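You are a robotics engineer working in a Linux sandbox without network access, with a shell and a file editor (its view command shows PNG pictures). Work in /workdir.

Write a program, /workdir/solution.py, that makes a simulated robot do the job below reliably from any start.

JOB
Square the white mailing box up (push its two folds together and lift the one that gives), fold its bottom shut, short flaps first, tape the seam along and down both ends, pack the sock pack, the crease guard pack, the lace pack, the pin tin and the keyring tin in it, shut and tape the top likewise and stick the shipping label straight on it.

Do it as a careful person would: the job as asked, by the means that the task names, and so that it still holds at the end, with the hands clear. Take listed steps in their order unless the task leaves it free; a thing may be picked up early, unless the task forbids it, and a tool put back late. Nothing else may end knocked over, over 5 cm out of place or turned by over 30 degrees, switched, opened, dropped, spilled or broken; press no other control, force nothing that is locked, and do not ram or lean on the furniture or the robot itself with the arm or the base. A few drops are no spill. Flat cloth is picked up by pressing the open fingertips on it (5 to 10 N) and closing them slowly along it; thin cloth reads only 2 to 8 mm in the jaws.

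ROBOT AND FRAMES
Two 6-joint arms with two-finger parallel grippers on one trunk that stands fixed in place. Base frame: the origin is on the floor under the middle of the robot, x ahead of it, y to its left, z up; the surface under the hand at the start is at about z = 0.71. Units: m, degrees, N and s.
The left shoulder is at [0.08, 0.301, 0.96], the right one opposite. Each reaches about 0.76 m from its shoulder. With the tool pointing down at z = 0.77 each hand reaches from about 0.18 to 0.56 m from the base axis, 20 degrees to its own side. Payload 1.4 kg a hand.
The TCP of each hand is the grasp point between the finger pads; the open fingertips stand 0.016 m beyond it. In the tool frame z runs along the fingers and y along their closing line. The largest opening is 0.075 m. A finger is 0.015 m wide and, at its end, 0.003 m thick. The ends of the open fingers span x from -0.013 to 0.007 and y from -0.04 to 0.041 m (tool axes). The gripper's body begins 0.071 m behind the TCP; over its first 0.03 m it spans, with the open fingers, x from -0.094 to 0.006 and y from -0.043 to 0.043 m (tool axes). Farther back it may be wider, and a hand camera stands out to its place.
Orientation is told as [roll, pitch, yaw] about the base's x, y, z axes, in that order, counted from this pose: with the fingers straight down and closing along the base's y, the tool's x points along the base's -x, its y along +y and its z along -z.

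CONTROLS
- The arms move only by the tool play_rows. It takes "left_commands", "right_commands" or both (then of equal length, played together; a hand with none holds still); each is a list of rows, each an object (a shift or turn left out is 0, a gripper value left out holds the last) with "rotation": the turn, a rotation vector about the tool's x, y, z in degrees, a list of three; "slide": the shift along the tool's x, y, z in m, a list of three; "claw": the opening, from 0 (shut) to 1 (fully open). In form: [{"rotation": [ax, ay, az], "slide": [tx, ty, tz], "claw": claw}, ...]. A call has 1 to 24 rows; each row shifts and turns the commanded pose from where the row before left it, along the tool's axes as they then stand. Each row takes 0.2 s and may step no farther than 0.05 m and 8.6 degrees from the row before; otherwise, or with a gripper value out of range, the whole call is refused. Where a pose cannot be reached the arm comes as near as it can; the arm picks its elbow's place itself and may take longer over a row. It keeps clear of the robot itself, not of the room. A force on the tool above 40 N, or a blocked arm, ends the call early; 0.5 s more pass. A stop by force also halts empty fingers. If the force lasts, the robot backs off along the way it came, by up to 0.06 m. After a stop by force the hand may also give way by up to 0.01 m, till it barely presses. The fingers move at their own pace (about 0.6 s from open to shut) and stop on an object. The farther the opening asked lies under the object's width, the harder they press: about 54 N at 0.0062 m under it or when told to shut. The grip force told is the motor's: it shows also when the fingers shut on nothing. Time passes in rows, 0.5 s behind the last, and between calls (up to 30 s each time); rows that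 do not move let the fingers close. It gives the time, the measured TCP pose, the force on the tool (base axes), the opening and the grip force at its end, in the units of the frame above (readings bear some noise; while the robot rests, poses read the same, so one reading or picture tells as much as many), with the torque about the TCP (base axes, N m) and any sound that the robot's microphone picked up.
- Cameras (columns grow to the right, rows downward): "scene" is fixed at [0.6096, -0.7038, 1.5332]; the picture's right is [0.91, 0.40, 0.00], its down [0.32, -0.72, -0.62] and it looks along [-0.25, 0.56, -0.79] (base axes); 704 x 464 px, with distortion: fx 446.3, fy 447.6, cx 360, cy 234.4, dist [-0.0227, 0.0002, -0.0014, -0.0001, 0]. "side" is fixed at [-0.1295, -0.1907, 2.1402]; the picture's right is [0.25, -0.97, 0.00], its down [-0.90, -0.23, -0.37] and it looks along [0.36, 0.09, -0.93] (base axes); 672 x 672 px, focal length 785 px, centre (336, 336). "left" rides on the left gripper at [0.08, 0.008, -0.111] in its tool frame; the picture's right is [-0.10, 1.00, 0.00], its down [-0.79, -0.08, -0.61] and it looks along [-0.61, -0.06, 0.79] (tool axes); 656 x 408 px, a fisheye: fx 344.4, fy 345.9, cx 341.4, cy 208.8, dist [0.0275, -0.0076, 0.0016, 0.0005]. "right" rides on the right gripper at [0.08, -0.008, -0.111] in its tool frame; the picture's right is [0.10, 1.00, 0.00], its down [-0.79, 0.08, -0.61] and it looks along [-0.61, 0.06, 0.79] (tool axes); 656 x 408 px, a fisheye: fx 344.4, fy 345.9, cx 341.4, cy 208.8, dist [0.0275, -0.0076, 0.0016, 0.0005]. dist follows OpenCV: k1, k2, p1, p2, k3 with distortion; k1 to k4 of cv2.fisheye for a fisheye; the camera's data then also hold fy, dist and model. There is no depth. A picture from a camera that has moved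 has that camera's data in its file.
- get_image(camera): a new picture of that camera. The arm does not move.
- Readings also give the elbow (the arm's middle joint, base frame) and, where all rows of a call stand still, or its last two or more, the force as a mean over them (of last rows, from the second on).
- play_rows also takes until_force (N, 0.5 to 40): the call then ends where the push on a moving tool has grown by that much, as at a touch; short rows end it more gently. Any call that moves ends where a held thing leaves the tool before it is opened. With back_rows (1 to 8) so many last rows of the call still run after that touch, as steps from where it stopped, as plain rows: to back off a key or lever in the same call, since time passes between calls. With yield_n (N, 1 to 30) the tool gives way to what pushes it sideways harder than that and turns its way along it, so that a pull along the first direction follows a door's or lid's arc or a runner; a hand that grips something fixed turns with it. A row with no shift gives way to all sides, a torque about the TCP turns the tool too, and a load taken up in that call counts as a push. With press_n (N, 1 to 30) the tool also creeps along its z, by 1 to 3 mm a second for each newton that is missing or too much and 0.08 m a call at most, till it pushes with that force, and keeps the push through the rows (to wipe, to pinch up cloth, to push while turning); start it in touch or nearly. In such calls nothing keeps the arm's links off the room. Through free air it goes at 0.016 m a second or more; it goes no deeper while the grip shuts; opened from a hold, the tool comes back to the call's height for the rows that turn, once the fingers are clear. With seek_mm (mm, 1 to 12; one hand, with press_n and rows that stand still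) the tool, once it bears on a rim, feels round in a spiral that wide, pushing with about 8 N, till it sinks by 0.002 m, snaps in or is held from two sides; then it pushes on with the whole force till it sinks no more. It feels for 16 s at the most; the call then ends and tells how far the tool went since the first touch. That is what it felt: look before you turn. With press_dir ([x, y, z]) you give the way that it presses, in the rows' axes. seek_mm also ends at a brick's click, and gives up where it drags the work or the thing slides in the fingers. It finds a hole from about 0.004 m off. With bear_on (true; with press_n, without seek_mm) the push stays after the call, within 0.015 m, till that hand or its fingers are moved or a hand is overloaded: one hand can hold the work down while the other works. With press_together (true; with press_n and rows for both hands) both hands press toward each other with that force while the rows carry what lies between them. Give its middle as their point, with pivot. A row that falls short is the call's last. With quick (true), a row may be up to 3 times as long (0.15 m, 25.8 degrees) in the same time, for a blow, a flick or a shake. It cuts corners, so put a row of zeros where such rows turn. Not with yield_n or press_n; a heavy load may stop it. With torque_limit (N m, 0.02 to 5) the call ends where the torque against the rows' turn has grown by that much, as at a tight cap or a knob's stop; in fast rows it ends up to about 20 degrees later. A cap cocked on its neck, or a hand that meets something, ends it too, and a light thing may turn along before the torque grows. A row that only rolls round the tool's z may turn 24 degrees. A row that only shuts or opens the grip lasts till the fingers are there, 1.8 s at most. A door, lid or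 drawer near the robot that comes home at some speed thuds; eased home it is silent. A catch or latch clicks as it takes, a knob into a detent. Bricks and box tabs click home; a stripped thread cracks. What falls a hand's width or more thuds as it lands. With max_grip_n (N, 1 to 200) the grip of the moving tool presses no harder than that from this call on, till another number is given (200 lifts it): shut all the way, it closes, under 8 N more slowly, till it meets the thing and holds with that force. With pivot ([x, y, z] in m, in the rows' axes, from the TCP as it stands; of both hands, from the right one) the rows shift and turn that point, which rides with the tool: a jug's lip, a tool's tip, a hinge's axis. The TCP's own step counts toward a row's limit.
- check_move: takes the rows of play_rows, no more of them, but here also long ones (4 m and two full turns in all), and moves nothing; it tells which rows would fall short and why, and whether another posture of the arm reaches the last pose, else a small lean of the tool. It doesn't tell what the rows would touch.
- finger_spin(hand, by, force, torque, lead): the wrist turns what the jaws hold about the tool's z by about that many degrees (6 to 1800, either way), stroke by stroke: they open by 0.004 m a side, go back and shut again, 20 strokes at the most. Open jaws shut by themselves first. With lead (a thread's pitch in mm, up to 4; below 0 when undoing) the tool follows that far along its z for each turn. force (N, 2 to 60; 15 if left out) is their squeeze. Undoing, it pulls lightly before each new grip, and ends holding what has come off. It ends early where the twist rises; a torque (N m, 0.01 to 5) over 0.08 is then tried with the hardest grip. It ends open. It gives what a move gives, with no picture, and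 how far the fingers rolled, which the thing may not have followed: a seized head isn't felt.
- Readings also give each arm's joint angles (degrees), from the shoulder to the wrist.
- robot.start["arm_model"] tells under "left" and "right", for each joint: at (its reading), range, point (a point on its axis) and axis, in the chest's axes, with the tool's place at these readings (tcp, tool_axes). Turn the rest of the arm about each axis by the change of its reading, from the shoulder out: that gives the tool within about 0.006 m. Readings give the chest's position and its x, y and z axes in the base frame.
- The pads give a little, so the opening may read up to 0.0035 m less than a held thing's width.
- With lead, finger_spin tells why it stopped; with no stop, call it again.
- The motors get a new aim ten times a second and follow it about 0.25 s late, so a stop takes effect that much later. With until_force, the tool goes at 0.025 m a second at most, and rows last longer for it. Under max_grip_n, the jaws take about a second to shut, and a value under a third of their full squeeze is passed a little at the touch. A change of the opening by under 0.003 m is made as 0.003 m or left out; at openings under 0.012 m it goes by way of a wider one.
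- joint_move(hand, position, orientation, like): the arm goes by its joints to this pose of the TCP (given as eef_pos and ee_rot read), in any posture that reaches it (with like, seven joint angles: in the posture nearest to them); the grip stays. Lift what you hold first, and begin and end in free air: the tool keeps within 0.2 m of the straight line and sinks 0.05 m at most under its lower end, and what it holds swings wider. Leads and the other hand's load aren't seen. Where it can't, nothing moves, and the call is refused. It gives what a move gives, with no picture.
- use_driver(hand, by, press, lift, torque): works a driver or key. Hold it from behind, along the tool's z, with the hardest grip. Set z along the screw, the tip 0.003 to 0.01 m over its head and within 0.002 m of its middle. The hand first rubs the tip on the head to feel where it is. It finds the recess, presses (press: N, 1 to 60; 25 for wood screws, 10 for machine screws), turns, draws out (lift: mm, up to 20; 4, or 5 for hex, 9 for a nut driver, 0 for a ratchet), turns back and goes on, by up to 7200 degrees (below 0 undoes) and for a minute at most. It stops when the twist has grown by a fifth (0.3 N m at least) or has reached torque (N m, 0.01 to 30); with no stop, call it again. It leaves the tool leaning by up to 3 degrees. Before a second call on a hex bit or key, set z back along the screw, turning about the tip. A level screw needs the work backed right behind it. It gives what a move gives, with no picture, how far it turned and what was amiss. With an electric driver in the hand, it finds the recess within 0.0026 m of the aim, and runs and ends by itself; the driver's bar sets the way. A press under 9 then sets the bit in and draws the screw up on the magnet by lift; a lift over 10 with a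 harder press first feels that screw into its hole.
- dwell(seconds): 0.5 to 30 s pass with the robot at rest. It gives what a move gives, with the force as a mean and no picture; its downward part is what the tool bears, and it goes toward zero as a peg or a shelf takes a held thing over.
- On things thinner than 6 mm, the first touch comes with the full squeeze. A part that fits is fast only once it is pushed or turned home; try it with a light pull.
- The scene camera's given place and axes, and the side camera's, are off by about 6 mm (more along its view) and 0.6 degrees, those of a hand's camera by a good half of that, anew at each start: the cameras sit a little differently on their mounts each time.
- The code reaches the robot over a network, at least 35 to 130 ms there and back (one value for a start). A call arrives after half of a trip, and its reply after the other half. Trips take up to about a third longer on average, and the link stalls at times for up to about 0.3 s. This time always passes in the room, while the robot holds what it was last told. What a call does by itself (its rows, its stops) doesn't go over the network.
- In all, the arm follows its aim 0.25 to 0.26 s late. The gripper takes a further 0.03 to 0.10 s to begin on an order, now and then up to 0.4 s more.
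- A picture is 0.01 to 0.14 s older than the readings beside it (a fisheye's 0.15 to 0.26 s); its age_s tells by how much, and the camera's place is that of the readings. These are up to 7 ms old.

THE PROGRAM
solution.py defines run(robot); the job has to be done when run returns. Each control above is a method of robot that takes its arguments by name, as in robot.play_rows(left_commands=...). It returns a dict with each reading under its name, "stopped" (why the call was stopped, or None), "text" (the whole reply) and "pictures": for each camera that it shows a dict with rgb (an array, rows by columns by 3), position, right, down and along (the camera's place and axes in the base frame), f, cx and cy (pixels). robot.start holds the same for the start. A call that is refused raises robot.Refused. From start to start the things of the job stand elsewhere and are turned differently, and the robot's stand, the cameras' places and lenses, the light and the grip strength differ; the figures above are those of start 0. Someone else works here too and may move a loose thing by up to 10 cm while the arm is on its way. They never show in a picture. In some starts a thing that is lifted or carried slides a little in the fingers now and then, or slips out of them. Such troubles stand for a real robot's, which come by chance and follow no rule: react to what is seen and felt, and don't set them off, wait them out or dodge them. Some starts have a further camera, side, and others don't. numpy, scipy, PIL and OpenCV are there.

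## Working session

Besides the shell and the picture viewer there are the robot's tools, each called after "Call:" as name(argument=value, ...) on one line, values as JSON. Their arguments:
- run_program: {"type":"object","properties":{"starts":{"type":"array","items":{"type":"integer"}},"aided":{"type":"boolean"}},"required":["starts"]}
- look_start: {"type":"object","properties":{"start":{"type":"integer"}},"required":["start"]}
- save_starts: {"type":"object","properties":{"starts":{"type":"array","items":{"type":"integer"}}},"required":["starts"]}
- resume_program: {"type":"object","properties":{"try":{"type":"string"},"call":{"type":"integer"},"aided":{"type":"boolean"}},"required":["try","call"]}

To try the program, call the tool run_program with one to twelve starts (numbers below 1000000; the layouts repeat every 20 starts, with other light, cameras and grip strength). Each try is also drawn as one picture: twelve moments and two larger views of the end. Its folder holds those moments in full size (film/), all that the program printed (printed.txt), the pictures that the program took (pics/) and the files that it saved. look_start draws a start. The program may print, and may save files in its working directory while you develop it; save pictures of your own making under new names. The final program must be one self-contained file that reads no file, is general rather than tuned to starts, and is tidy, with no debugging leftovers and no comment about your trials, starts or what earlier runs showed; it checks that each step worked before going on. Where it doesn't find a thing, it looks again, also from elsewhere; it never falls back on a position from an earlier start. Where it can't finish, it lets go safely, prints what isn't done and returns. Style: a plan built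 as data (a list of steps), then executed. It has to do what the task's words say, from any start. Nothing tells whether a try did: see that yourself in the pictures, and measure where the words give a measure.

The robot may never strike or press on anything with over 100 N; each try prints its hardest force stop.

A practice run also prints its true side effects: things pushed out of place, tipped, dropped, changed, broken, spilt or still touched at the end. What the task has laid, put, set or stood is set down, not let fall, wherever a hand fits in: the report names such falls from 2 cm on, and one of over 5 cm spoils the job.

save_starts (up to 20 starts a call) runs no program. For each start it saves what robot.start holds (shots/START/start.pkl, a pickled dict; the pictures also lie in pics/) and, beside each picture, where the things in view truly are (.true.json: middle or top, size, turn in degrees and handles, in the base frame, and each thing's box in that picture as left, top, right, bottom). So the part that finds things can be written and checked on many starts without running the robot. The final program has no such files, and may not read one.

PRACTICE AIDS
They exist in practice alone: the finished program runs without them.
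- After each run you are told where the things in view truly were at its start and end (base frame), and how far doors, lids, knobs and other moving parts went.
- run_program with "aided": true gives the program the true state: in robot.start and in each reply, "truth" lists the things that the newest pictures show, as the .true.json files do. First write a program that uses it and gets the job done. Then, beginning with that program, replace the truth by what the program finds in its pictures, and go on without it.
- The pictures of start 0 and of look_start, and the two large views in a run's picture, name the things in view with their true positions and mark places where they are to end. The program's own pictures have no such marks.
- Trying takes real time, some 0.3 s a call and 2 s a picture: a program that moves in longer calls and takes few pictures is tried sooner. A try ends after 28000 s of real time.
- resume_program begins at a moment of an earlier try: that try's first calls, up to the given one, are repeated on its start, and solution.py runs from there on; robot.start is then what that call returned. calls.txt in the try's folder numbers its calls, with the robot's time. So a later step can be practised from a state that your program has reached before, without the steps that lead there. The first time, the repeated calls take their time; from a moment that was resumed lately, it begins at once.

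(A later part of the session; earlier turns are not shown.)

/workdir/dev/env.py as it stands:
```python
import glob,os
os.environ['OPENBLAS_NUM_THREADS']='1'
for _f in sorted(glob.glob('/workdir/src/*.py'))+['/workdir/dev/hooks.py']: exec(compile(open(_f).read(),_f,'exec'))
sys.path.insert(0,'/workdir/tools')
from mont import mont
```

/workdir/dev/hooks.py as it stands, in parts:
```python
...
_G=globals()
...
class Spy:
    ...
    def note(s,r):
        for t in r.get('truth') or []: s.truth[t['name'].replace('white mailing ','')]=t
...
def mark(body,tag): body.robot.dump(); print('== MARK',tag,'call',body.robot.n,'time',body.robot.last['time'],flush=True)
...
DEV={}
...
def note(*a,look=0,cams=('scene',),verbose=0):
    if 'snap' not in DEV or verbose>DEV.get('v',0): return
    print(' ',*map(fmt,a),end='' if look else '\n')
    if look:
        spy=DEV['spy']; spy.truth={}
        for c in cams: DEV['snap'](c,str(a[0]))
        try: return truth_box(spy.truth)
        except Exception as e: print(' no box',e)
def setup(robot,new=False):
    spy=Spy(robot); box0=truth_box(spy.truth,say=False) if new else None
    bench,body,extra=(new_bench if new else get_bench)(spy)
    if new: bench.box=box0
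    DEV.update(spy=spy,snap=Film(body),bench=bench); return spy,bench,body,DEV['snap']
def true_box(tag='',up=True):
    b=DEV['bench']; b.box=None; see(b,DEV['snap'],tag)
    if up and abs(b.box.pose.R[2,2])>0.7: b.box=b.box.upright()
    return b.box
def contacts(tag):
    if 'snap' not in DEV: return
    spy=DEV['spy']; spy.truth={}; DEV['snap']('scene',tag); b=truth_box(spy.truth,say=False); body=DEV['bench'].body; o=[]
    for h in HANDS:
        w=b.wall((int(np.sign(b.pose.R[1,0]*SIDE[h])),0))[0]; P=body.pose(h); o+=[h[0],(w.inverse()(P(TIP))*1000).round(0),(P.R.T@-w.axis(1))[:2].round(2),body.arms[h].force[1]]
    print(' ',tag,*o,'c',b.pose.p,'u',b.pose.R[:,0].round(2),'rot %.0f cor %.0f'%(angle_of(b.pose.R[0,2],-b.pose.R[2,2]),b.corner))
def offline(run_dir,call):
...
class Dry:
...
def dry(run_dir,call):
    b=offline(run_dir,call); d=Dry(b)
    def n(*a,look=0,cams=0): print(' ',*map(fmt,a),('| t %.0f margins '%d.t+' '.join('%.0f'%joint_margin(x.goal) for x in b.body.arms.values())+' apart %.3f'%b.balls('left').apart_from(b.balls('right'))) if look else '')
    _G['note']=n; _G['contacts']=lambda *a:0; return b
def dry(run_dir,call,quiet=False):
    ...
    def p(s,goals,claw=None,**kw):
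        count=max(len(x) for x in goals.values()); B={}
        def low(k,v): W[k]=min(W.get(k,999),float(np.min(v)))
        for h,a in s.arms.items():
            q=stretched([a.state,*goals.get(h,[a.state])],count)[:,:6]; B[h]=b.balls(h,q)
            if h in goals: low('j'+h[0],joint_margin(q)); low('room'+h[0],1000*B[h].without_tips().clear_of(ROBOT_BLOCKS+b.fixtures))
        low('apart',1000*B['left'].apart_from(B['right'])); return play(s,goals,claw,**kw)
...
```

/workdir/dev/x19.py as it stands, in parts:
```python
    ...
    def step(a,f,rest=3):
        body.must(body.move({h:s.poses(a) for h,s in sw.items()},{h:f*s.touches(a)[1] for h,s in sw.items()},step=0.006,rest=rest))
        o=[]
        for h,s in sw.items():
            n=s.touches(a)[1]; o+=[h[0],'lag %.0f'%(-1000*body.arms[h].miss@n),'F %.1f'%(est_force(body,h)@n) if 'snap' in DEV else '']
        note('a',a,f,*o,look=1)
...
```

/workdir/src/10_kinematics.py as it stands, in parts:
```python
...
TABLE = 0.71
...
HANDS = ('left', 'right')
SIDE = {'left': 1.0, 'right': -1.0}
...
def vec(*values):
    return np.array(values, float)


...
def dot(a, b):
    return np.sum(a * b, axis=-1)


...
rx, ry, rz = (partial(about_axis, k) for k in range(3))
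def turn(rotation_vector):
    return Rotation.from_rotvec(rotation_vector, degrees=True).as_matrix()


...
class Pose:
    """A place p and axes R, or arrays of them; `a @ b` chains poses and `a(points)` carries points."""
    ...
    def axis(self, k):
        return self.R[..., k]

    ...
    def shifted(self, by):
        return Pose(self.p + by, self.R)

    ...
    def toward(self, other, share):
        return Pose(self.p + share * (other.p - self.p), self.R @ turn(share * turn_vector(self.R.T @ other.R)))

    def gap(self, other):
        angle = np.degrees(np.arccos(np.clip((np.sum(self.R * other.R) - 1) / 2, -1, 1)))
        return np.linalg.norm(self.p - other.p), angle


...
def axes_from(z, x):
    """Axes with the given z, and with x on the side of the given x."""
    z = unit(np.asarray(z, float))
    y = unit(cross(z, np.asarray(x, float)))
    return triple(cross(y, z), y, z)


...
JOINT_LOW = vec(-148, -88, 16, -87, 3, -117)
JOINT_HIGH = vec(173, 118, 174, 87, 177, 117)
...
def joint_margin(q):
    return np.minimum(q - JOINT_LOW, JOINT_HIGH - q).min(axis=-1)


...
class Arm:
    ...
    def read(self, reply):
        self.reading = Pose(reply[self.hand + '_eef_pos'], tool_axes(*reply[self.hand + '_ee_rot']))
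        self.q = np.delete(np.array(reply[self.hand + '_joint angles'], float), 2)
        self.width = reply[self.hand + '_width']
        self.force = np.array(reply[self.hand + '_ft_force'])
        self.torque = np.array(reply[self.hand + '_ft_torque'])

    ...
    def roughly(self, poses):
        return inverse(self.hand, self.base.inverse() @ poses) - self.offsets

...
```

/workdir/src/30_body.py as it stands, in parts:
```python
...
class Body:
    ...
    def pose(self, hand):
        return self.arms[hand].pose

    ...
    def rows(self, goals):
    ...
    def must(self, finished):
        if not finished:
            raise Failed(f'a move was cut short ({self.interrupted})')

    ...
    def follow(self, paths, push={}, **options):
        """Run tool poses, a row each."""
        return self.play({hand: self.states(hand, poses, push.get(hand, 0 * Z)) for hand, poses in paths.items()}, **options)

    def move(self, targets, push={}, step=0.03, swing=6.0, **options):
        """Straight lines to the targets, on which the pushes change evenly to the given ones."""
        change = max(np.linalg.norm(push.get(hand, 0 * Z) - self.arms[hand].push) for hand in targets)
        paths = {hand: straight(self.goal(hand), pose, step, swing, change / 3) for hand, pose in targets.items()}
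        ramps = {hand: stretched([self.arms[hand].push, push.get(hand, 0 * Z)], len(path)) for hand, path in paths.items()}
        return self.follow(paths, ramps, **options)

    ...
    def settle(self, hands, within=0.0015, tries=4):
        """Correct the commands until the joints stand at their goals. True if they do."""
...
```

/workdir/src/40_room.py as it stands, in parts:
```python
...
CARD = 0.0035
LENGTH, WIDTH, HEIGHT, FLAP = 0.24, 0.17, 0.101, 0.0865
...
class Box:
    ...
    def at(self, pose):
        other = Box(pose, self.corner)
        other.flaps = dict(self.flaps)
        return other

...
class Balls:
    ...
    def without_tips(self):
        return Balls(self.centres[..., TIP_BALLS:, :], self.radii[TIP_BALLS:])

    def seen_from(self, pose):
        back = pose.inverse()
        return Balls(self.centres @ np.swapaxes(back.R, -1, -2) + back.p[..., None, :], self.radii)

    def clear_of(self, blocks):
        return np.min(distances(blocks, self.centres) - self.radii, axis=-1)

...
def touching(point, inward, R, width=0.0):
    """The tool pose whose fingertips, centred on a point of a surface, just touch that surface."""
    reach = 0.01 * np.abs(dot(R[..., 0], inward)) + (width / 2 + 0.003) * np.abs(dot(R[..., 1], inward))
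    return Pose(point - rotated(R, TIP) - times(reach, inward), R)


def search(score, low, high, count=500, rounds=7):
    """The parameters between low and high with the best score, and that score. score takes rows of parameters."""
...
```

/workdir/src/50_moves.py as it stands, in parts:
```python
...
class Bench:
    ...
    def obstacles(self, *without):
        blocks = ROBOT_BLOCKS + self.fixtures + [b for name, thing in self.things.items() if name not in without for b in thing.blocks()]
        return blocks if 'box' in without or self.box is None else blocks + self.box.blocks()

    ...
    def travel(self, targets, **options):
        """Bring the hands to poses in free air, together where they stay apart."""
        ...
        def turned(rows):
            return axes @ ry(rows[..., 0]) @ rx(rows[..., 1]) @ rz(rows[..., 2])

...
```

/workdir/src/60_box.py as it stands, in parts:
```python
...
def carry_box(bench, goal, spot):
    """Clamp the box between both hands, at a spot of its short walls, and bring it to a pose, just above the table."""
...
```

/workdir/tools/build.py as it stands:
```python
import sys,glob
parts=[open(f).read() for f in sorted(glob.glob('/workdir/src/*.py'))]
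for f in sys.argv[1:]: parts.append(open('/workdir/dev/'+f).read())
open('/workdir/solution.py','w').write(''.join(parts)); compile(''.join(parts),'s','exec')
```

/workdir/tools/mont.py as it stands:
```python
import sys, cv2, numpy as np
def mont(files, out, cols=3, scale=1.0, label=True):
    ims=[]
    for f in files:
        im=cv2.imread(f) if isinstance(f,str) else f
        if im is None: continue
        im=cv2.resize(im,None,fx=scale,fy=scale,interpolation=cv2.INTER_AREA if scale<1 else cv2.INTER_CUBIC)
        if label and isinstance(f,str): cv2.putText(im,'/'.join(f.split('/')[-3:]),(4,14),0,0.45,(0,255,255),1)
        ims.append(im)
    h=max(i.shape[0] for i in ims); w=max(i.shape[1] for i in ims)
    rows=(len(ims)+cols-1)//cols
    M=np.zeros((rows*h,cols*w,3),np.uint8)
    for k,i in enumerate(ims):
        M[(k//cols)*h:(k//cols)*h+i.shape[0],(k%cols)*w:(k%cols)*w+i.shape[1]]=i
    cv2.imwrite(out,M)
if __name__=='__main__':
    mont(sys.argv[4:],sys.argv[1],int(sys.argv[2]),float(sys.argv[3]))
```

```bash
cd /workdir; cat src/65_tape.py; cat tools/v tools/z tools/m tools/p
```

```text
# ---------------------------------------------------------------- the tape gun

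# The gun's axes: the origin is in the middle of the roll, x points from the handle to the head, z is up when it lies.
ROLLER, ROLLER_RADIUS, BLADE = vec(0.105, -0.0608, 0), 0.012, vec(0.094, -0.034, 0)
GUN_CENTRE, GUN_WEIGHT = vec(-0.01, -0.012, 0), 4.3
GUN_GRIPS = {'right': Pose((-0.1, -0.028, 0), tool_axes(0, 10, 0)), 'left': Pose((-0.172, -0.028, 0), tool_axes(0, -60, 0) @ rz(180))}
GUN_BALLS = np.array([(0.03 * cos(a), 0.03 * sin(a), 0, 0.03) for a in range(0, 360, 60)]
                     + [(0.1, -0.055, z, 0.018) for z in (-0.012, 0.012)] + [(0.07, -0.045, 0, 0.025)])
GUN_PARTS = [((-0.054, -0.054, -0.035), (0.054, 0.054, 0.028)), ((-0.19, -0.04, -0.035), (-0.05, -0.016, 0.017)),
             ((0.05, -0.075, -0.035), (0.12, -0.02, 0.028))]


class Gun:
    def __init__(self, pose):
        self.pose = pose

    def blocks(self):
        return [block_between(*part).moved(self.pose) for part in GUN_PARTS]


def bear_gun(bench, hand):
    """From now on this hand carries the gun, or none does."""
    for name, arm in bench.body.arms.items():
        inside = GUN_GRIPS[name].inverse()
        target = arm.target
        arm.carried, arm.contact = ([(inside(GUN_CENTRE), -GUN_WEIGHT * Z)], inside(ROLLER)) if name == hand else ([], TIP)
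        arm.goal = arm.solve(target, arm.push)[:6]
        bench.held[name] = np.column_stack([inside(GUN_BALLS[:, :3]), GUN_BALLS[:, 3]]) if name == hand else None


def grip_handle(body, hand, grip):
    body.settle([hand])
    body.move({hand: grip}, step=0.015)
    body.grip([hand], 0)
    note('handle', hand, body.arms[hand].width) #DEV
    if not 0.016 < body.arms[hand].width < 0.027 and 'snap' in DEV: #DEVFIX
        raise Failed('the handle of the tape gun is not in the hand')


def take_gun(bench):
    body = bench.body
    grip = bench.things['gun'].pose @ GUN_GRIPS['right']
    bench.travel({'right': grip @ Pose(-0.06 * Z)}, claw=0.05)
    grip_handle(body, 'right', grip)
    bear_gun(bench, 'right')
    body.move({'right': grip.shifted(0.09 * Z)}, step=0.012)
    del bench.things['gun']


def put_gun_back(bench, home):
    body, grip = bench.body, home @ GUN_GRIPS['right']
    bench.travel({'right': grip.shifted(0.09 * Z)})
    body.move({'right': grip.shifted(0.012 * Z)}, step=0.015)
    body.settle(['right'], 0.003)
    body.move({'right': grip}, step=0.004)
    bear_gun(bench, None)
    body.stay(['right'], rest=2)
    body.grip(['right'], 0.05)
    body.move({'right': grip @ Pose(-0.07 * Z)}, step=0.015)
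    bench.things['gun'] = Gun(home)


def meeting_place(bench):
    """A pose of the gun, in free air, in which both hands can hold its handle."""
    blocks = bench.obstacles()

    def poses(rows):
        return Pose(rows[..., :3], rz(rows[..., 3]) @ ry(rows[..., 4]) @ rx(rows[..., 5]))

    def score(rows):
        gun, margins = poses(rows[:, None]), []
        for hand in HANDS:
            q = bench.body.arms[hand].roughly(gun @ GUN_GRIPS[hand] @ Pose([0 * Z, -0.06 * Z]))
            margins += [joint_margin(q) / 20, bench.balls(hand, q, 0.05).clear_of(blocks) / 0.05]
        return np.minimum(np.min(margins, axis=(0, 2)), 1) + sin(rows[:, 4]) / 10

    best, margin = search(score, (0.3, -0.25, 0.95, -180, -30, -180), (0.6, 0.25, 1.25, 180, 80, 180), count=400)
    note('meet', best, margin) #DEV
    return poses(best)


def pass_gun(bench, taker):
    body, giver, gun = bench.body, OTHER[taker], meeting_place(bench)
    grips = {hand: gun @ GUN_GRIPS[hand] for hand in HANDS}
    bench.travel({giver: grips[giver]})
    bench.travel({taker: grips[taker] @ Pose(-0.06 * Z)}, claw=0.06)
    body.settle([giver])
    note('offered', look=1, cams=('left', 'right', 'scene')) #DEV
    grip_handle(body, taker, grips[taker])
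    bear_gun(bench, taker)
    body.stay(HANDS, claw={giver: 0.06, taker: 0}, rest=4)
    body.move({giver: grips[giver] @ Pose(-0.06 * Z)}, step=0.015)


# A leg of a stroke: how far the roller is to the left of the box's middle and above its flaps, by what angle the handle
# goes ahead, and the push to the left and upward. The roller rounds the edges in the air, where a push would throw it off.
END, ON_END, ON_TOP = LENGTH / 2 + CARD, LENGTH / 2 + CARD + ROLLER_RADIUS, ROLLER_RADIUS
DOWN_THE_LEFT_END = [(END, ON_TOP + 0.008, 47, 0, 0), (ON_END + 0.008, 0.006, 52, 0, 0), (ON_END + 0.008, -0.008, 57, 0, 0),
                     (ON_END, -0.008, 57, -0.5, 0)] + [(ON_END, -depth, 57, -4.8, 0) for depth in (0.008, 0.026, 0.044)]
CUTTING = [(ON_END, -0.046, lead, -3.5, 0) for lead in (49, 42, 36, 31)]


def along_the_top(start):
    stops = between(start, END - 0.012, 0.028)
    return ([(start, ON_TOP + 0.01, 43, 0, 0), (start, ON_TOP, 43, 0, -0.5)] + [(along, ON_TOP, 44, 0, -5) for along in stops]
            + [(stops[-1], ON_TOP, 45, 0, -0.5)])


def taping(box, along, up, lead):
    """The pose of the left hand that holds the gun so."""
    axes = np.column_stack([-Z, -X, Y]) @ rz(lead)
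    return box.pose @ Pose(triple(along, 0, DECK + up), axes) @ Pose(-ROLLER) @ GUN_GRIPS['left']


def roll_along(bench, legs, until=None):
    """Run the roller through legs, or till a sound is heard, and steer it along the seam. Gives the leg with that sound.

    The right hand, which bears on the box, pushes back."""
    body, box, arm = bench.body, bench.box, bench.body.arms['left']
    inside, hold, bearing = box.pose.inverse(), body.goal('right'), body.arms['right'].push[2] * Z
    for leg in legs:
        aside = inside(arm.target(arm.contact))[1] - 0.6 * inside(arm.pose(arm.contact))[1]
        path = straight(body.goal('left'), taping(box, *leg[:3]).shifted(aside * box.pose.axis(1)), 0.008, least=4)
        pushes = stretched([arm.push, leg[3] * box.pose.axis(0) + leg[4] * Z], len(path))
        body.must(body.follow({'left': path, 'right': [hold] * len(path)}, {'left': pushes, 'right': bearing - pushes * (1, 1, 0)}, rest=1))
        note('leg', *(np.array(leg) * (1000, 1000, 1, 1, 1)).round(1), ((inside(arm.pose(arm.contact)) - DECK * Z) * 1000).round(), body.heard, verbose=1) #DEV
        if np.linalg.norm(arm.miss) > 0.03:
            raise Failed('the tape gun ran off the box')
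        if until and until in body.heard:
            return leg


def finish_strip(bench, start):
    """Lay tape on the top and down the left end, and cut it there by tipping the blade onto it."""
    roll_along(bench, along_the_top(start) + DOWN_THE_LEFT_END)
    cut = roll_along(bench, CUTTING, until='snap')
    roll_along(bench, [(*(cut or CUTTING[-1])[:3], 0, 0), (ON_END + 0.03, -0.04, 40, 0, 0)])
    bench.body.withdraw({'right': 0.04 * Z})
    if not cut:
        raise Failed('the tape was not cut')


def tack_seam(bench):
    """A short strip keeps the flaps shut, so that the right hand can leave the seam to the gun."""
    press_seam(bench, 0.065)
    bench.travel({'left': taping(bench.box, 0.08, ON_TOP + 0.025, 43)})
    bench.body.settle(['left'], 0.003)
    finish_strip(bench, 0.08)


def tape_seam(bench):
    """One strip from down the right end to down the left one. Only a steep gun gets its roller onto the right end."""
    body, box = bench.body, bench.box
    along, toward = box.pose.axis(0), box.pose.axis(1)
    lead = next((a for a in range(16, 30) if joint_margin(body.arms['left'].roughly(taping(box, -ON_END - 0.015, -0.02, a))) > 5), 30)
    depth = np.interp(lead, (20, 30), (0.028, 0.015))
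    onto = [(-ON_END, rise - depth, lead, push, 0) for rise, push in ((0, 0.5), (0, 3.5), (0.002, 4.5), (0.005, 5.2), (0.008, 5.8), (0.011, 6.4))]
    over = [(-ON_END, -0.005, lead + 3, 0.5, 0), (-ON_END - 0.002, ON_TOP, lead + 9, 0, 0), (-END, ON_TOP + 0.009, 39, 0, 0)]
    gun = bench.balls('left', body.arms['left'].roughly(taping(box, *np.transpose(onto[:1] + over + along_the_top(-0.1)[:6])[:3])))
    spot = partial(touching, box.pose((-0.084, 0.072, DECK)), -Z)
    bearing = spot(bench.posture('right', spot, [box], leaning(toward - 0.3 * along, 16, -along - 0.2 * toward), (6, 8, 25), others=gun))
    bench.retire(['right'])
    bench.travel({'left': taping(box, -ON_END - 0.03, -0.015, lead + 6)})
    bench.travel({'right': bearing.shifted(0.025 * Z)}, claw=0)
    body.move({'left': taping(box, -ON_END - 0.012, -depth, lead)}, step=0.01)
    body.settle(HANDS, 0.003)
    body.move({'right': bearing}, step=0.008)
    body.move({'right': bearing}, {'right': -17 * Z}, rest=1)
    stuck = roll_along(bench, onto, until='rip')
    if not stuck:
        raise Failed('the tape did not stick to the right end')
    roll_along(bench, [(-ON_END, -0.005, lead + 3, stuck[3], 0)] + over)
    finish_strip(bench, 0.02 - END)
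#!/usr/bin/env python3
# tools/v cols scale idx... : montage of the latest run's saved views (views.pkl)
exec(open('/workdir/dev/env.py').read())
d=os.environ.get('R') or sorted(glob.glob('/workdir/runs/*'))[-1]
V=pload(d+'/views.pkl'); idx=[int(i) for i in sys.argv[3:]] or range(len(V)); ims=[]
for i in idx:
    im=cv2.cvtColor(V[i].rgb,cv2.COLOR_RGB2BGR); g=float(os.environ.get('G',1)); im=(255*(im/255.)**g).astype(np.uint8)
    if V[i].name in('scene','side'): im=cv2.resize(im,None,fx=408/im.shape[0],fy=408/im.shape[0],interpolation=cv2.INTER_AREA)
    cv2.putText(im,'%d %s %s'%(i,V[i].name,getattr(V[i],'tag','')),(4,18),0,0.6,(0,255,255),2); ims.append(im)
mont(ims,'/workdir/view/a.png',int(sys.argv[1]),float(sys.argv[2])); print(len(V))
#!/usr/bin/env python3
# tools/z cols cam x0 y0 x1 y1 scale [first last]: crops of all views of a camera in the latest run (R=...)
exec(open('/workdir/dev/env.py').read())
d=os.environ.get('R') or sorted(glob.glob('/workdir/runs/*'))[-1]
a=sys.argv; V=[v for v in pload(d+'/views.pkl') if v.name==a[2]]; x0,y0,x1,y1=map(int,a[3:7]); s=float(a[7]); ims=[]
if len(a)>8: V=[V[int(i)] for i in a[8:]]
for v in V:
    im=cv2.cvtColor(v.rgb,cv2.COLOR_RGB2BGR)[y0:y1,x0:x1]; g=float(os.environ.get('G',1)); im=(255*(im/255.)**g).astype(np.uint8)
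    im=cv2.resize(im,None,fx=s,fy=s,interpolation=cv2.INTER_CUBIC if s>1 else cv2.INTER_AREA); cv2.putText(im,getattr(v,'tag',''),(4,18),0,0.6,(0,255,255),2); ims.append(im)
mont(ims,'/workdir/view/a.png',int(a[1]),1.0); print(len(V))
#!/usr/bin/env python3
# marks of the latest run(s) with their true call numbers
import glob,re,sys,os
ds=sorted(glob.glob('/workdir/runs/*')); n=sys.argv[1] if len(sys.argv)>1 else os.path.basename(ds[-1])[:3]
for d in ds:
    if os.path.basename(d).startswith(n):
        C=[(int(l.split()[0]),float(l.split()[1])) for l in open(d+'/calls.txt') if l.split()[0].isdigit() and re.match(r'[\d.]+$',l.split()[1])]
        print(os.path.basename(d),*['%s=%d'%(m[1],min(C,key=lambda c:abs(c[1]-float(m[2])))[0]) for m in re.finditer(r'MARK (\S+) call \d+ time ([\d.]+)',open(d+'/printed.txt').read())])
#!/bin/bash
# print latest run's output
d=$(ls -d /workdir/runs/*|tail -1); n=$(basename $d | cut -d_ -f1)
for x in /workdir/runs/${n}_*; do echo "# $x"; cut -c1-${W:-230} $x/printed.txt; done
```

View /workdir/start0/pics/000_scene.png

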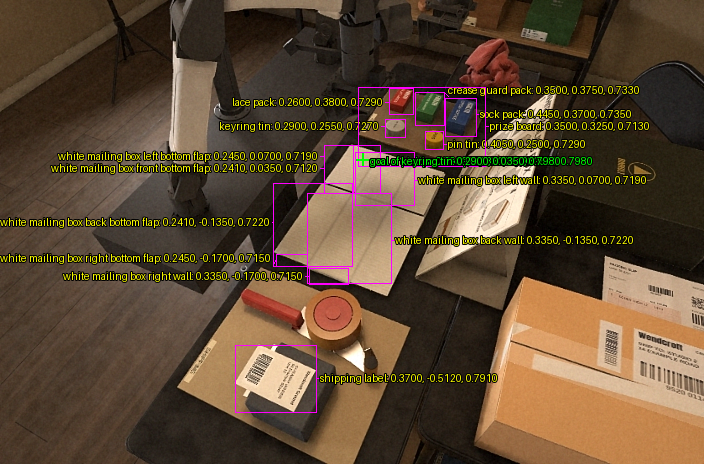

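```bash
cd /workdir; cat > dev/t2.py <<'EOF'
exec(open('/workdir/dev/env.py').read())
import copy
def trial(x,y,x2,spots,ways=(1,1)):
    b=dry('/workdir/runs/070_start40',273,quiet=True)
    out=[]
    _G['note']=lambda *a,**k: out.append('%s %s %.2f'%(a[1][0],a[2].round(),a[3])) if a[0]=='clamp' else 0
    b.box.pose=Pose((x,y,b.box.pose.p[2]),rz(90))
    for way,xx,sp in zip(ways,(x,x2),spots):
        start=b.box.pose
        axes=turn(90*way*start.axis(0)*np.sign(start.axis(0)[1]))@start.R
        # box told upright: bottom at +z
        h=TABLE+WIDTH/2+CARD if abs(axes[2,2])<.7 else TABLE+HEIGHT/2+CARD
        try: carry_box(b,Pose((xx,y,h),axes),(start.R[2]+axes[2])*sp)
        except Failed as e: out.append(str(e))
    print(x,y,x2,spots,ways,*out,b.body.robot.worst,sep='\n   ')
b=offline('/workdir/runs/070_start40',273); print(b.box.pose.p,b.box.pose.R,b.box.flaps)
trial(.335,-.03,.335,[(0,.03,.012),(0,.03,.033)])
trial(.335,-.03,.335,[(0,.03,.012),(0,.03,.033)],(-1,-1))
trial(.36,-.03,.36,[(0,.03,.012),(0,.0,.033)])
EOF
time python3 dev/t2.py
```

```text
[ 0.338 -0.03   0.846] [[ 0.05  -0.999 -0.   ]
 [ 0.999  0.05   0.002]
 [-0.002 -0.     1.   ]] {((1, 0), -1): 0.0, ((1, 0), 1): 91.0, ((-1, 0), -1): -0.0, ((-1, 0), 1): 90.9, ((0, 1), -1): 0.0, ((0, 1), 1): 90.3, ((0, -1), -1): 0.0, ((0, -1), 1): 90.3}
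0.335
   -0.03
   0.335
   [(0, 0.03, 0.012), (0, 0.03, 0.033)]
   (1, 1)
   l [143.   9.  -1.  15.] 0.82
   r [164. -10.   1.  -1.] -0.49
   the right hand cannot reach where it has to go
   l [145.  15.  -2.  15.] 0.83
   r [-47.  15.   2.  15.] -0.09
   the right hand cannot reach where it has to go
   {'jl': 7.26975343181212, 'rooml': 27.860118480930026, 'jr': 6.785219302426938, 'roomr': 43.23631248908694, 'apart': 247.2813614364096}
0.335
   -0.03
   0.335
   [(0, 0.03, 0.012), (0, 0.03, 0.033)]
   (-1, -1)
   l [-131.   15.    0.   15.] 0.87
   r [-155.  -15.   -7.  -15.] 0.28
   l [134. -13.   2. -12.] -0.13
   r [141.  14.  -1.  15.] -0.90
   the right hand cannot reach where it has to go
   {'jl': 6.736261602791622, 'rooml': 14.991968437038281, 'jr': 1.2071190206539528, 'roomr': 32.63336105404812, 'apart': 246.91698288860425}
0.36
   -0.03
   0.36
   [(0, 0.03, 0.012), (0, 0.0, 0.033)]
   (1, 1)
   l [133.  12.  -1.  15.] 0.95
   r [-46.  14.  -1.  15.] -0.13
   the right hand cannot reach where it has to go
   l [-131.    1.    4.  -12.] -0.12
   r [-68.  11.   4.   6.] -0.94
   the left hand cannot reach where it has to go
   {}
real	0m3.320s
user	0m3.001s
sys	0m0.235s
```

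```bash
cd /workdir; cat > dev/t2.py <<'EOF'
exec(open('/workdir/dev/env.py').read())
import copy,itertools
b=offline('/workdir/runs/070_start40',273); box0=b.box
def one(hand,start,goal,spot,L=15,W=0.05,lift=0.006):
    distance, angle = start.gap(goal)
    share = np.linspace(0,1,9)
    steps = [start.toward(goal, s) for s in share]
    points = b.box.at(Pose()).points()
    heights = [TABLE - step(points)[:, 2].min() + step.p[2] + lift for step in steps]; heights[0]-=lift
    poses = Pose([(*step.p[:2], z) for step, z in zip(steps, heights)], np.array([step.R for step in steps]))
    arm=b.body.arms[hand]; end = np.sign(poses[0].axis(0)[1]) * SIDE[hand]
    blocks, own = b.obstacles('box'), b.box.at(Pose()).blocks()
    def marg(rows):
        spin, first, bulge, last = rows.T[..., None]
        lean = first + (last - first) * share + 4 * bulge * share * (1 - share)
        R = poses.R @ rx(spin) @ ry(np.clip(lean, -L, L) - 90 * end)
        q=arm.roughly(touching(poses(spot + end * (LENGTH / 2 + CARD) * X), -end * poses.axis(0), R, W))
        balls = b.balls(hand, q, W)
        return q,np.array([joint_margin(q) / 8, balls.clear_of(blocks) / 0.015, balls.without_tips().seen_from(poses).clear_of(own) / 0.008])
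    span=vec(180,L,8,L); best,m=search(lambda r:marg(r)[1].min(axis=(0,2)),-span,span,count=120)
    q,M=marg(best[None]); q=q[0]; M=M[:,0]
    k=np.argmin(joint_margin(q)); j=np.argmin(np.minimum(q[k]-JOINT_LOW,JOINT_HIGH-q[k]))
    return '%s %s j%.1f(j%d@%d) r%.1f@%d o%.1f'%(hand[0],best.round(),M[0].min(),j+1,k,M[1].min(),M[1].argmin(),M[2].min())
def P(x,y,h,n): return Pose((x,y,0),rz(h)@rx(90*n))
if __name__=='__main__':
  for way in (1,-1):
    for x,y,h in ((.335,0,90),(.335,-.03,84),(.38,0,90)):
      for L in (15,22):
        print(way,x,y,h,L)
        for n,sp in ((0,(0,.03,.012)),(1,(0,.03,.033))):
            s,g=P(x,y,h,way*n),P(x,y,h,way*(n+1))
            print('    R%d'%(n+2),*[one(hd,s,g,(s.R[2]+g.R[2])*sp,L) for hd in HANDS],sep=' | ')
EOF
time python3 dev/t2.py
```

```text
1 0.335 0 90 15
    R2 | l [141.  12.   2.  13.] j1.0(j3@0) r1.5@8 o3.9 | r [-40.  12.  -0.  15.] j1.0(j3@0) r2.0@8 o3.9
    R3 | l [58. 12. -1. 15.] j0.0(j4@8) r-0.1@8 o3.8 | r [-138.   10.    1.   14.] j0.8(j5@0) r0.8@8 o3.9
1 0.335 0 90 22
    R2 | l [-66. -15.  -7. -22.] j1.0(j4@0) r1.0@8 o4.5 | r [-40.  12.   0.  14.] j1.0(j3@0) r1.9@8 o3.9
    R3 | l [53. 12. -5. 22.] j0.4(j4@8) r0.4@8 o3.4 | r [-137.   11.    4.   14.] j0.8(j3@0) r0.8@8 o3.8
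1 0.335 -0.03 84 15
    R2 | l [131.  14.   3.  15.] j1.3(j5@8) r1.4@8 o3.8 | r [-34.  11.  -0.  12.] j0.7(j3@0) r0.8@8 o4.0
    R3 | l [53.  8. -5. 15.] j-0.3(j4@8) r-0.3@8 o3.8 | r [-135.    8.    4.   15.] j0.4(j5@0) r0.4@0 o3.9
1 0.335 -0.03 84 22
    R2 | l [-65. -18.  -2. -22.] j1.4(j5@0) r1.4@8 o4.5 | r [-34.  11.   2.  14.] j0.8(j3@0) r0.9@8 o3.9
    R3 | l [48.  9.  7. 22.] j0.2(j4@8) r0.2@8 o3.4 | r [-129.    9.    5.   22.] j0.5(j5@0) r0.5@8 o3.4
1 0.38 0 90 15
    R2 | l [130.  15.   3.  15.] j1.3(j5@8) r1.3@8 o3.8 | r [-48.  15.  -1.  15.] j1.2(j4@8) r1.2@8 o3.9
    R3 | l [52.  5.  6. 15.] j-0.4(j4@8) r-0.4@8 o3.8 | r [-135.   11.    4.   11.] j0.7(j5@8) r0.7@7 o3.9
1 0.38 0 90 22
    R2 | l [129.  15.   3.  18.] j1.6(j3@0) r1.7@8 o3.6 | r [-53.  15.  -2.  22.] j1.5(j3@0) r1.5@8 o3.4
    R3 | l [46. 19.  8. 22.] j0.2(j4@8) r0.2@8 o3.4 | r [-139.   19.   -2.   11.] j0.8(j5@8) r0.8@8 o3.6
-1 0.335 0 90 15
    R2 | l [-137.   15.    4.   12.] j1.2(j5@8) r1.3@8 o3.9 | r [43. 15. -1. 14.] j1.0(j5@4) r1.3@8 o3.8
    R3 | l [-70.  15.  -1.   3.] j-0.3(j5@8) r-0.3@8 o3.9 | r [139.  14.   0.  10.] j0.8(j4@0) r0.8@8 o3.9
-1 0.335 0 90 22
    R2 | l [-138.   18.    2.   12.] j1.2(j5@8) r1.4@8 o3.7 | r [-144.  -22.   -5.  -22.] j1.9(j5@8) r1.9@0 o4.5
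    R3 | l [-44.  14.   6.  22.] j0.2(j4@8) r0.1@8 o3.4 | r [140.  12.  -1.  13.] j0.8(j5@3) r0.7@8 o3.9
-1 0.335 -0.03 84 15
    R2 | l [ 30. -14.  -5. -15.] j1.1(j5@8) r1.1@8 o4.6 | r [-152.  -15.   -1.  -15.] j0.9(j5@8) r0.9@0 o4.6
    R3 | l [110. -15.  -2.  -9.] j0.4(j5@8) r0.4@8 o4.6 | r [144.  14.   0.  10.] j0.7(j4@0) r0.7@8 o3.9
-1 0.335 -0.03 84 22
    R2 | l [ 27. -17.  -7. -22.] j1.5(j4@8) r1.5@8 o4.5 | r [-140.  -22.   -1.  -20.] j1.5(j5@8) r1.5@0 o4.5
    R3 | l [111. -22.   2.  -9.] j0.4(j5@8) r0.4@8 o4.5 | r [145.  13.   4.  10.] j0.7(j4@0) r0.7@0 o3.8
-1 0.38 0 90 15
    R2 | l [-146.   15.   -1.   14.] j1.3(j5@3) r1.9@8 o3.9 | r [-150.  -15.   -3.  -15.] j1.0(j5@8) r1.0@0 o4.6
    R3 | l [-56.  11.  -3.  15.] j-0.2(j4@8) r-0.2@8 o3.9 | r [127.  13.  -0.  11.] j0.8(j5@8) r0.8@8 o3.9
-1 0.38 0 90 22
    R2 | l [-146.   18.    3.   14.] j1.5(j4@0) r2.0@8 o3.6 | r [-145.  -21.   -1.  -22.] j1.9(j5@8) r2.0@0 o4.5
    R3 | l [-51.  20.   4.  22.] j0.3(j4@8) r0.3@8 o3.4 | r [128.  15.  -0.  11.] j0.8(j5@8) r0.8@8 o3.8
real	0m9.543s
user	0m8.906s
sys	0m0.636s
```

```bash
cd /workdir; for r in 037 038 039; do for d in runs/${r}_*; do echo "# $d"; tail -n 12 $d/printed.txt | cut -c1-170; break; done; done
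```

```text
# runs/037_start40
== RESUMED 34
(25, 0.002, 0, 0.002, 0.03, None) 12:2(1) 15:2(1) 18:2(1) 21:2(1) p24:2(1) p28:2(2) tips [  10. -166.   56.] [  10. -224.   56.]
(35, 0.002, 0, 0.002, 0.03, None) 12:2(14) 15:2(16) 18:2(19) 21:2(21) p24:2(26) p28:2(9) tips [ -7. -85.  36.] [  -5. -353.   34.]
(35, 0.002, 0, 0.009, 0.05, 30) 12:2(0) 15:2(0) 18:2(1) 21:2(0) p24:2(2) p28:2(1) tips [ -24. -155.   47.] [ -18. -261.   77.]
(25, 0.004, 0, 0.009, 0.05, 30) 12:2(10) 15:20(12) tips [-4.  0.  3.] [  -1. -406.   59.]
(45, 0.002, 0, 0.008, 0.05, 40) 12:21(8) tips [-3. -3.  2.] [  -0. -405.   61.]
  !! 201 286.1 play_rows {'stopped in row 4 (left hand)': 'the force on the tool passed its limit at 40 N (the readings are from after the stop); the commanded pose is no
# runs/038_start20
== MARK surveyed call 33 time 57.0
  touch -0.001414 -0.0001942
  press 11 -0.0002795 9.8 -6.3
  press 14 0.001166 12.3 -7.5
  press 17 0.004852 15.3 -11.6
  parted 17.97   box [ 0.332 -0.037  0.744] u [0. 1. 0.] w [ 1. -0.  0.] yaw 89.7 corner 159.0 fit mm 0.6/8 B:0,-0,0,0 T:0,-0,0,0
  !! 59 101.4 play_rows {'stopped in row 4 (left hand)': 'the force on the tool passed its limit at 41 N (the readings are from after the stop); the commanded pose is now
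FAILED a move was cut short (stopped in row 4 (left hand): the force on the tool passed its limit at 41 N (the readings are from after the stop); the commanded pose is no
  x   box [ 0.336 -0.041  0.789] u [ 0.02  0.99 -0.11] w [ 1.   -0.02  0.  ] yaw 88.8 corner 141.0 fit mm 0.9/9 B:0,-0,0,0 T:0,-0,0,0
# runs/039_start40
  File "solution.py", line 1224, in test
    body.move({h:P[h].shifted(-0.014*SIDE[h]*Y) for h in HANDS},step=0.007,rest=1)
    ~~~~~~~~~^^^^^^^^^^^^^^^^^^^^^^^^^^^^^^^^^^^^^^^^^^^^^^^^^^^^^^^^^^^^^^^^^^^^^
  File "solution.py", line 596, in move
    return self.follow({hand: straight(self.goal(hand), pose, step, swing) for hand, pose in targets.items()}, **options)
           ~~~~~~~~~~~^^^^^^^^^^^^^^^^^^^^^^^^^^^^^^^^^^^^^^^^^^^^^^^^^^^^^^^^^^^^^^^^^^^^^^^^^^^^^^^^^^^^^^^^^^^^^^^^^^^
  File "solution.py", line 592, in follow
    return self.play({hand: self.joint_path(hand, poses) for hand, poses in paths.items()}, **options)
                            ~~~~~~~~~~~~~~~^^^^^^^^^^^^^
  File "solution.py", line 587, in joint_path
    raise Failed(f'the {hand} hand cannot reach where it has to go')
<run_path>.Failed: the left hand cannot reach where it has to go
```

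```bash
cd /workdir; cat > dev/x27.py <<'EOF'
def clamp_path2(bench, hand, poses, turned, spot, lean=22.0):
    arm = bench.body.arms[hand]
    end = np.sign(poses[0].axis(0)[1]) * SIDE[hand]
    inward = -end * poses.axis(0)
    blocks, own = bench.obstacles('box'), bench.box.at(Pose()).blocks()
    def tools(rows, at=slice(None)):
        spin, way, amount = rows.T[..., None]
        R = axes_from(inward[at], Z) @ rz(way) @ ry(-amount) @ rz(spin - way - SIDE[hand] * turned[at])
        return touching(poses[at](spot + end * (LENGTH / 2 + CARD) * X), inward[at], R)
    def score(rows, at=slice(None, None, 4)):
        T = tools(rows, at); q = arm.roughly(T)
        balls = bench.balls(hand, q, 0)
        margins = joint_margin(q) / 8, balls.clear_of(blocks) / 0.015, balls.without_tips().seen_from(poses[at]).clear_of(own) / 0.008, 1+(0.25-dot(T.axis(0),inward[at]))*10
        return np.min(margins, axis=(0, 2)) - np.abs(np.diff(q, axis=1)).max(axis=(1, 2)) / 300
    best, margin = search(score, (-180,-90,0), (180,90,lean), count=120)
    note('clamp', hand, best, margin) #DEV
    return tools(best[None])[0]
def roll2(bench, centre, h, spot, way=1, follow=0.0, force=6.0):
    body, start = bench.body, bench.box.pose
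    goal = Pose((*centre, h), turn(90 * way * start.axis(0) * np.sign(start.axis(0)[1])) @ start.R)
    spot = spot(start.R[2], goal.R[2])
    share = np.r_[0, np.linspace(0, 1, 23), 1]
    steps = [start.toward(goal, s) for s in share]
    points = bench.box.at(Pose()).points()
    heights = [TABLE - step(points)[:, 2].min() + step.p[2] + 0.004 for step in steps]
    poses = Pose([(*step.p[:2], z) for step, z in zip(steps, [start.p[2], *heights[1:-1], goal.p[2]])], np.array([step.R for step in steps]))
    paths = {hand: clamp_path2(bench, hand, poses, way*follow*share, spot) for hand in HANDS}
    inward = {hand: -SIDE[hand] * np.sign(start.axis(0)[1]) * poses.axis(0) for hand in HANDS}
    push = {hand: force * inward[hand] + 0.55 * Z for hand in HANDS}
    bench.travel({hand: paths[hand][0].shifted(-0.02 * inward[hand][0]) for hand in HANDS}, claw=0)
    body.settle(HANDS)
    body.move({hand: paths[hand][0] for hand in HANDS}, step=0.008)
    body.move({hand: paths[hand][0] for hand in HANDS}, {hand: push[hand][0] for hand in HANDS}, rest=2)
    contacts('clamped')
    for a in range(1,25,4):
        body.must(body.follow({hand: paths[hand][a:a+4] for hand in HANDS}, {hand: push[hand][a:a+4] for hand in HANDS}))
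        contacts('%.0f'%(90*share[a+3]))
    body.move({hand: paths[hand][-1].shifted(-0.002 * Z) for hand in HANDS}, rest=1)
    body.move({hand: paths[hand][-1].shifted(-0.025 * inward[hand][-1]) for hand in HANDS}, step=0.006)
    bench.box.pose = goal
def go(bench,live=True):
    roll2(bench,(.335,-.03),TABLE+WIDTH/2+CARD,lambda s,g:g*.06-s*.012)
    if live: true_box('R2'); mark(bench.body,'R2')
    roll2(bench,(.335,-.03),TABLE+HEIGHT/2+CARD,lambda s,g:g*.036,follow=70)
    if live: true_box('R3'); mark(bench.body,'R3')
def run(robot):
    spy,bench,body,snap=setup(robot); true_box('start'); go(bench)
EOF
cat > dev/t1.py <<'EOF'
exec(open('/workdir/dev/env.py').read()); exec(open('/workdir/dev/x27.py').read())
b=dry('/workdir/runs/070_start40',273); go(b,False); print(b.body.robot.worst)
EOF
python3 dev/t1.py; python3 tools/build.py hooks.py x27.py
```

```text
  clamp left [144.608  14.597  22.   ] 2.487 
  clamp right [-53.876  18.206  22.   ] 2.296 
  clamp left [130.932 -20.628  22.   ] 0.9615 
  clamp right [-156.611   -1.199   22.   ] 2.139 
{'jl': 15.936438407022816, 'rooml': 6.001077381052388, 'jr': 14.00192008410427, 'roomr': 37.28319506544288, 'apart': 245.9044456576338}
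```

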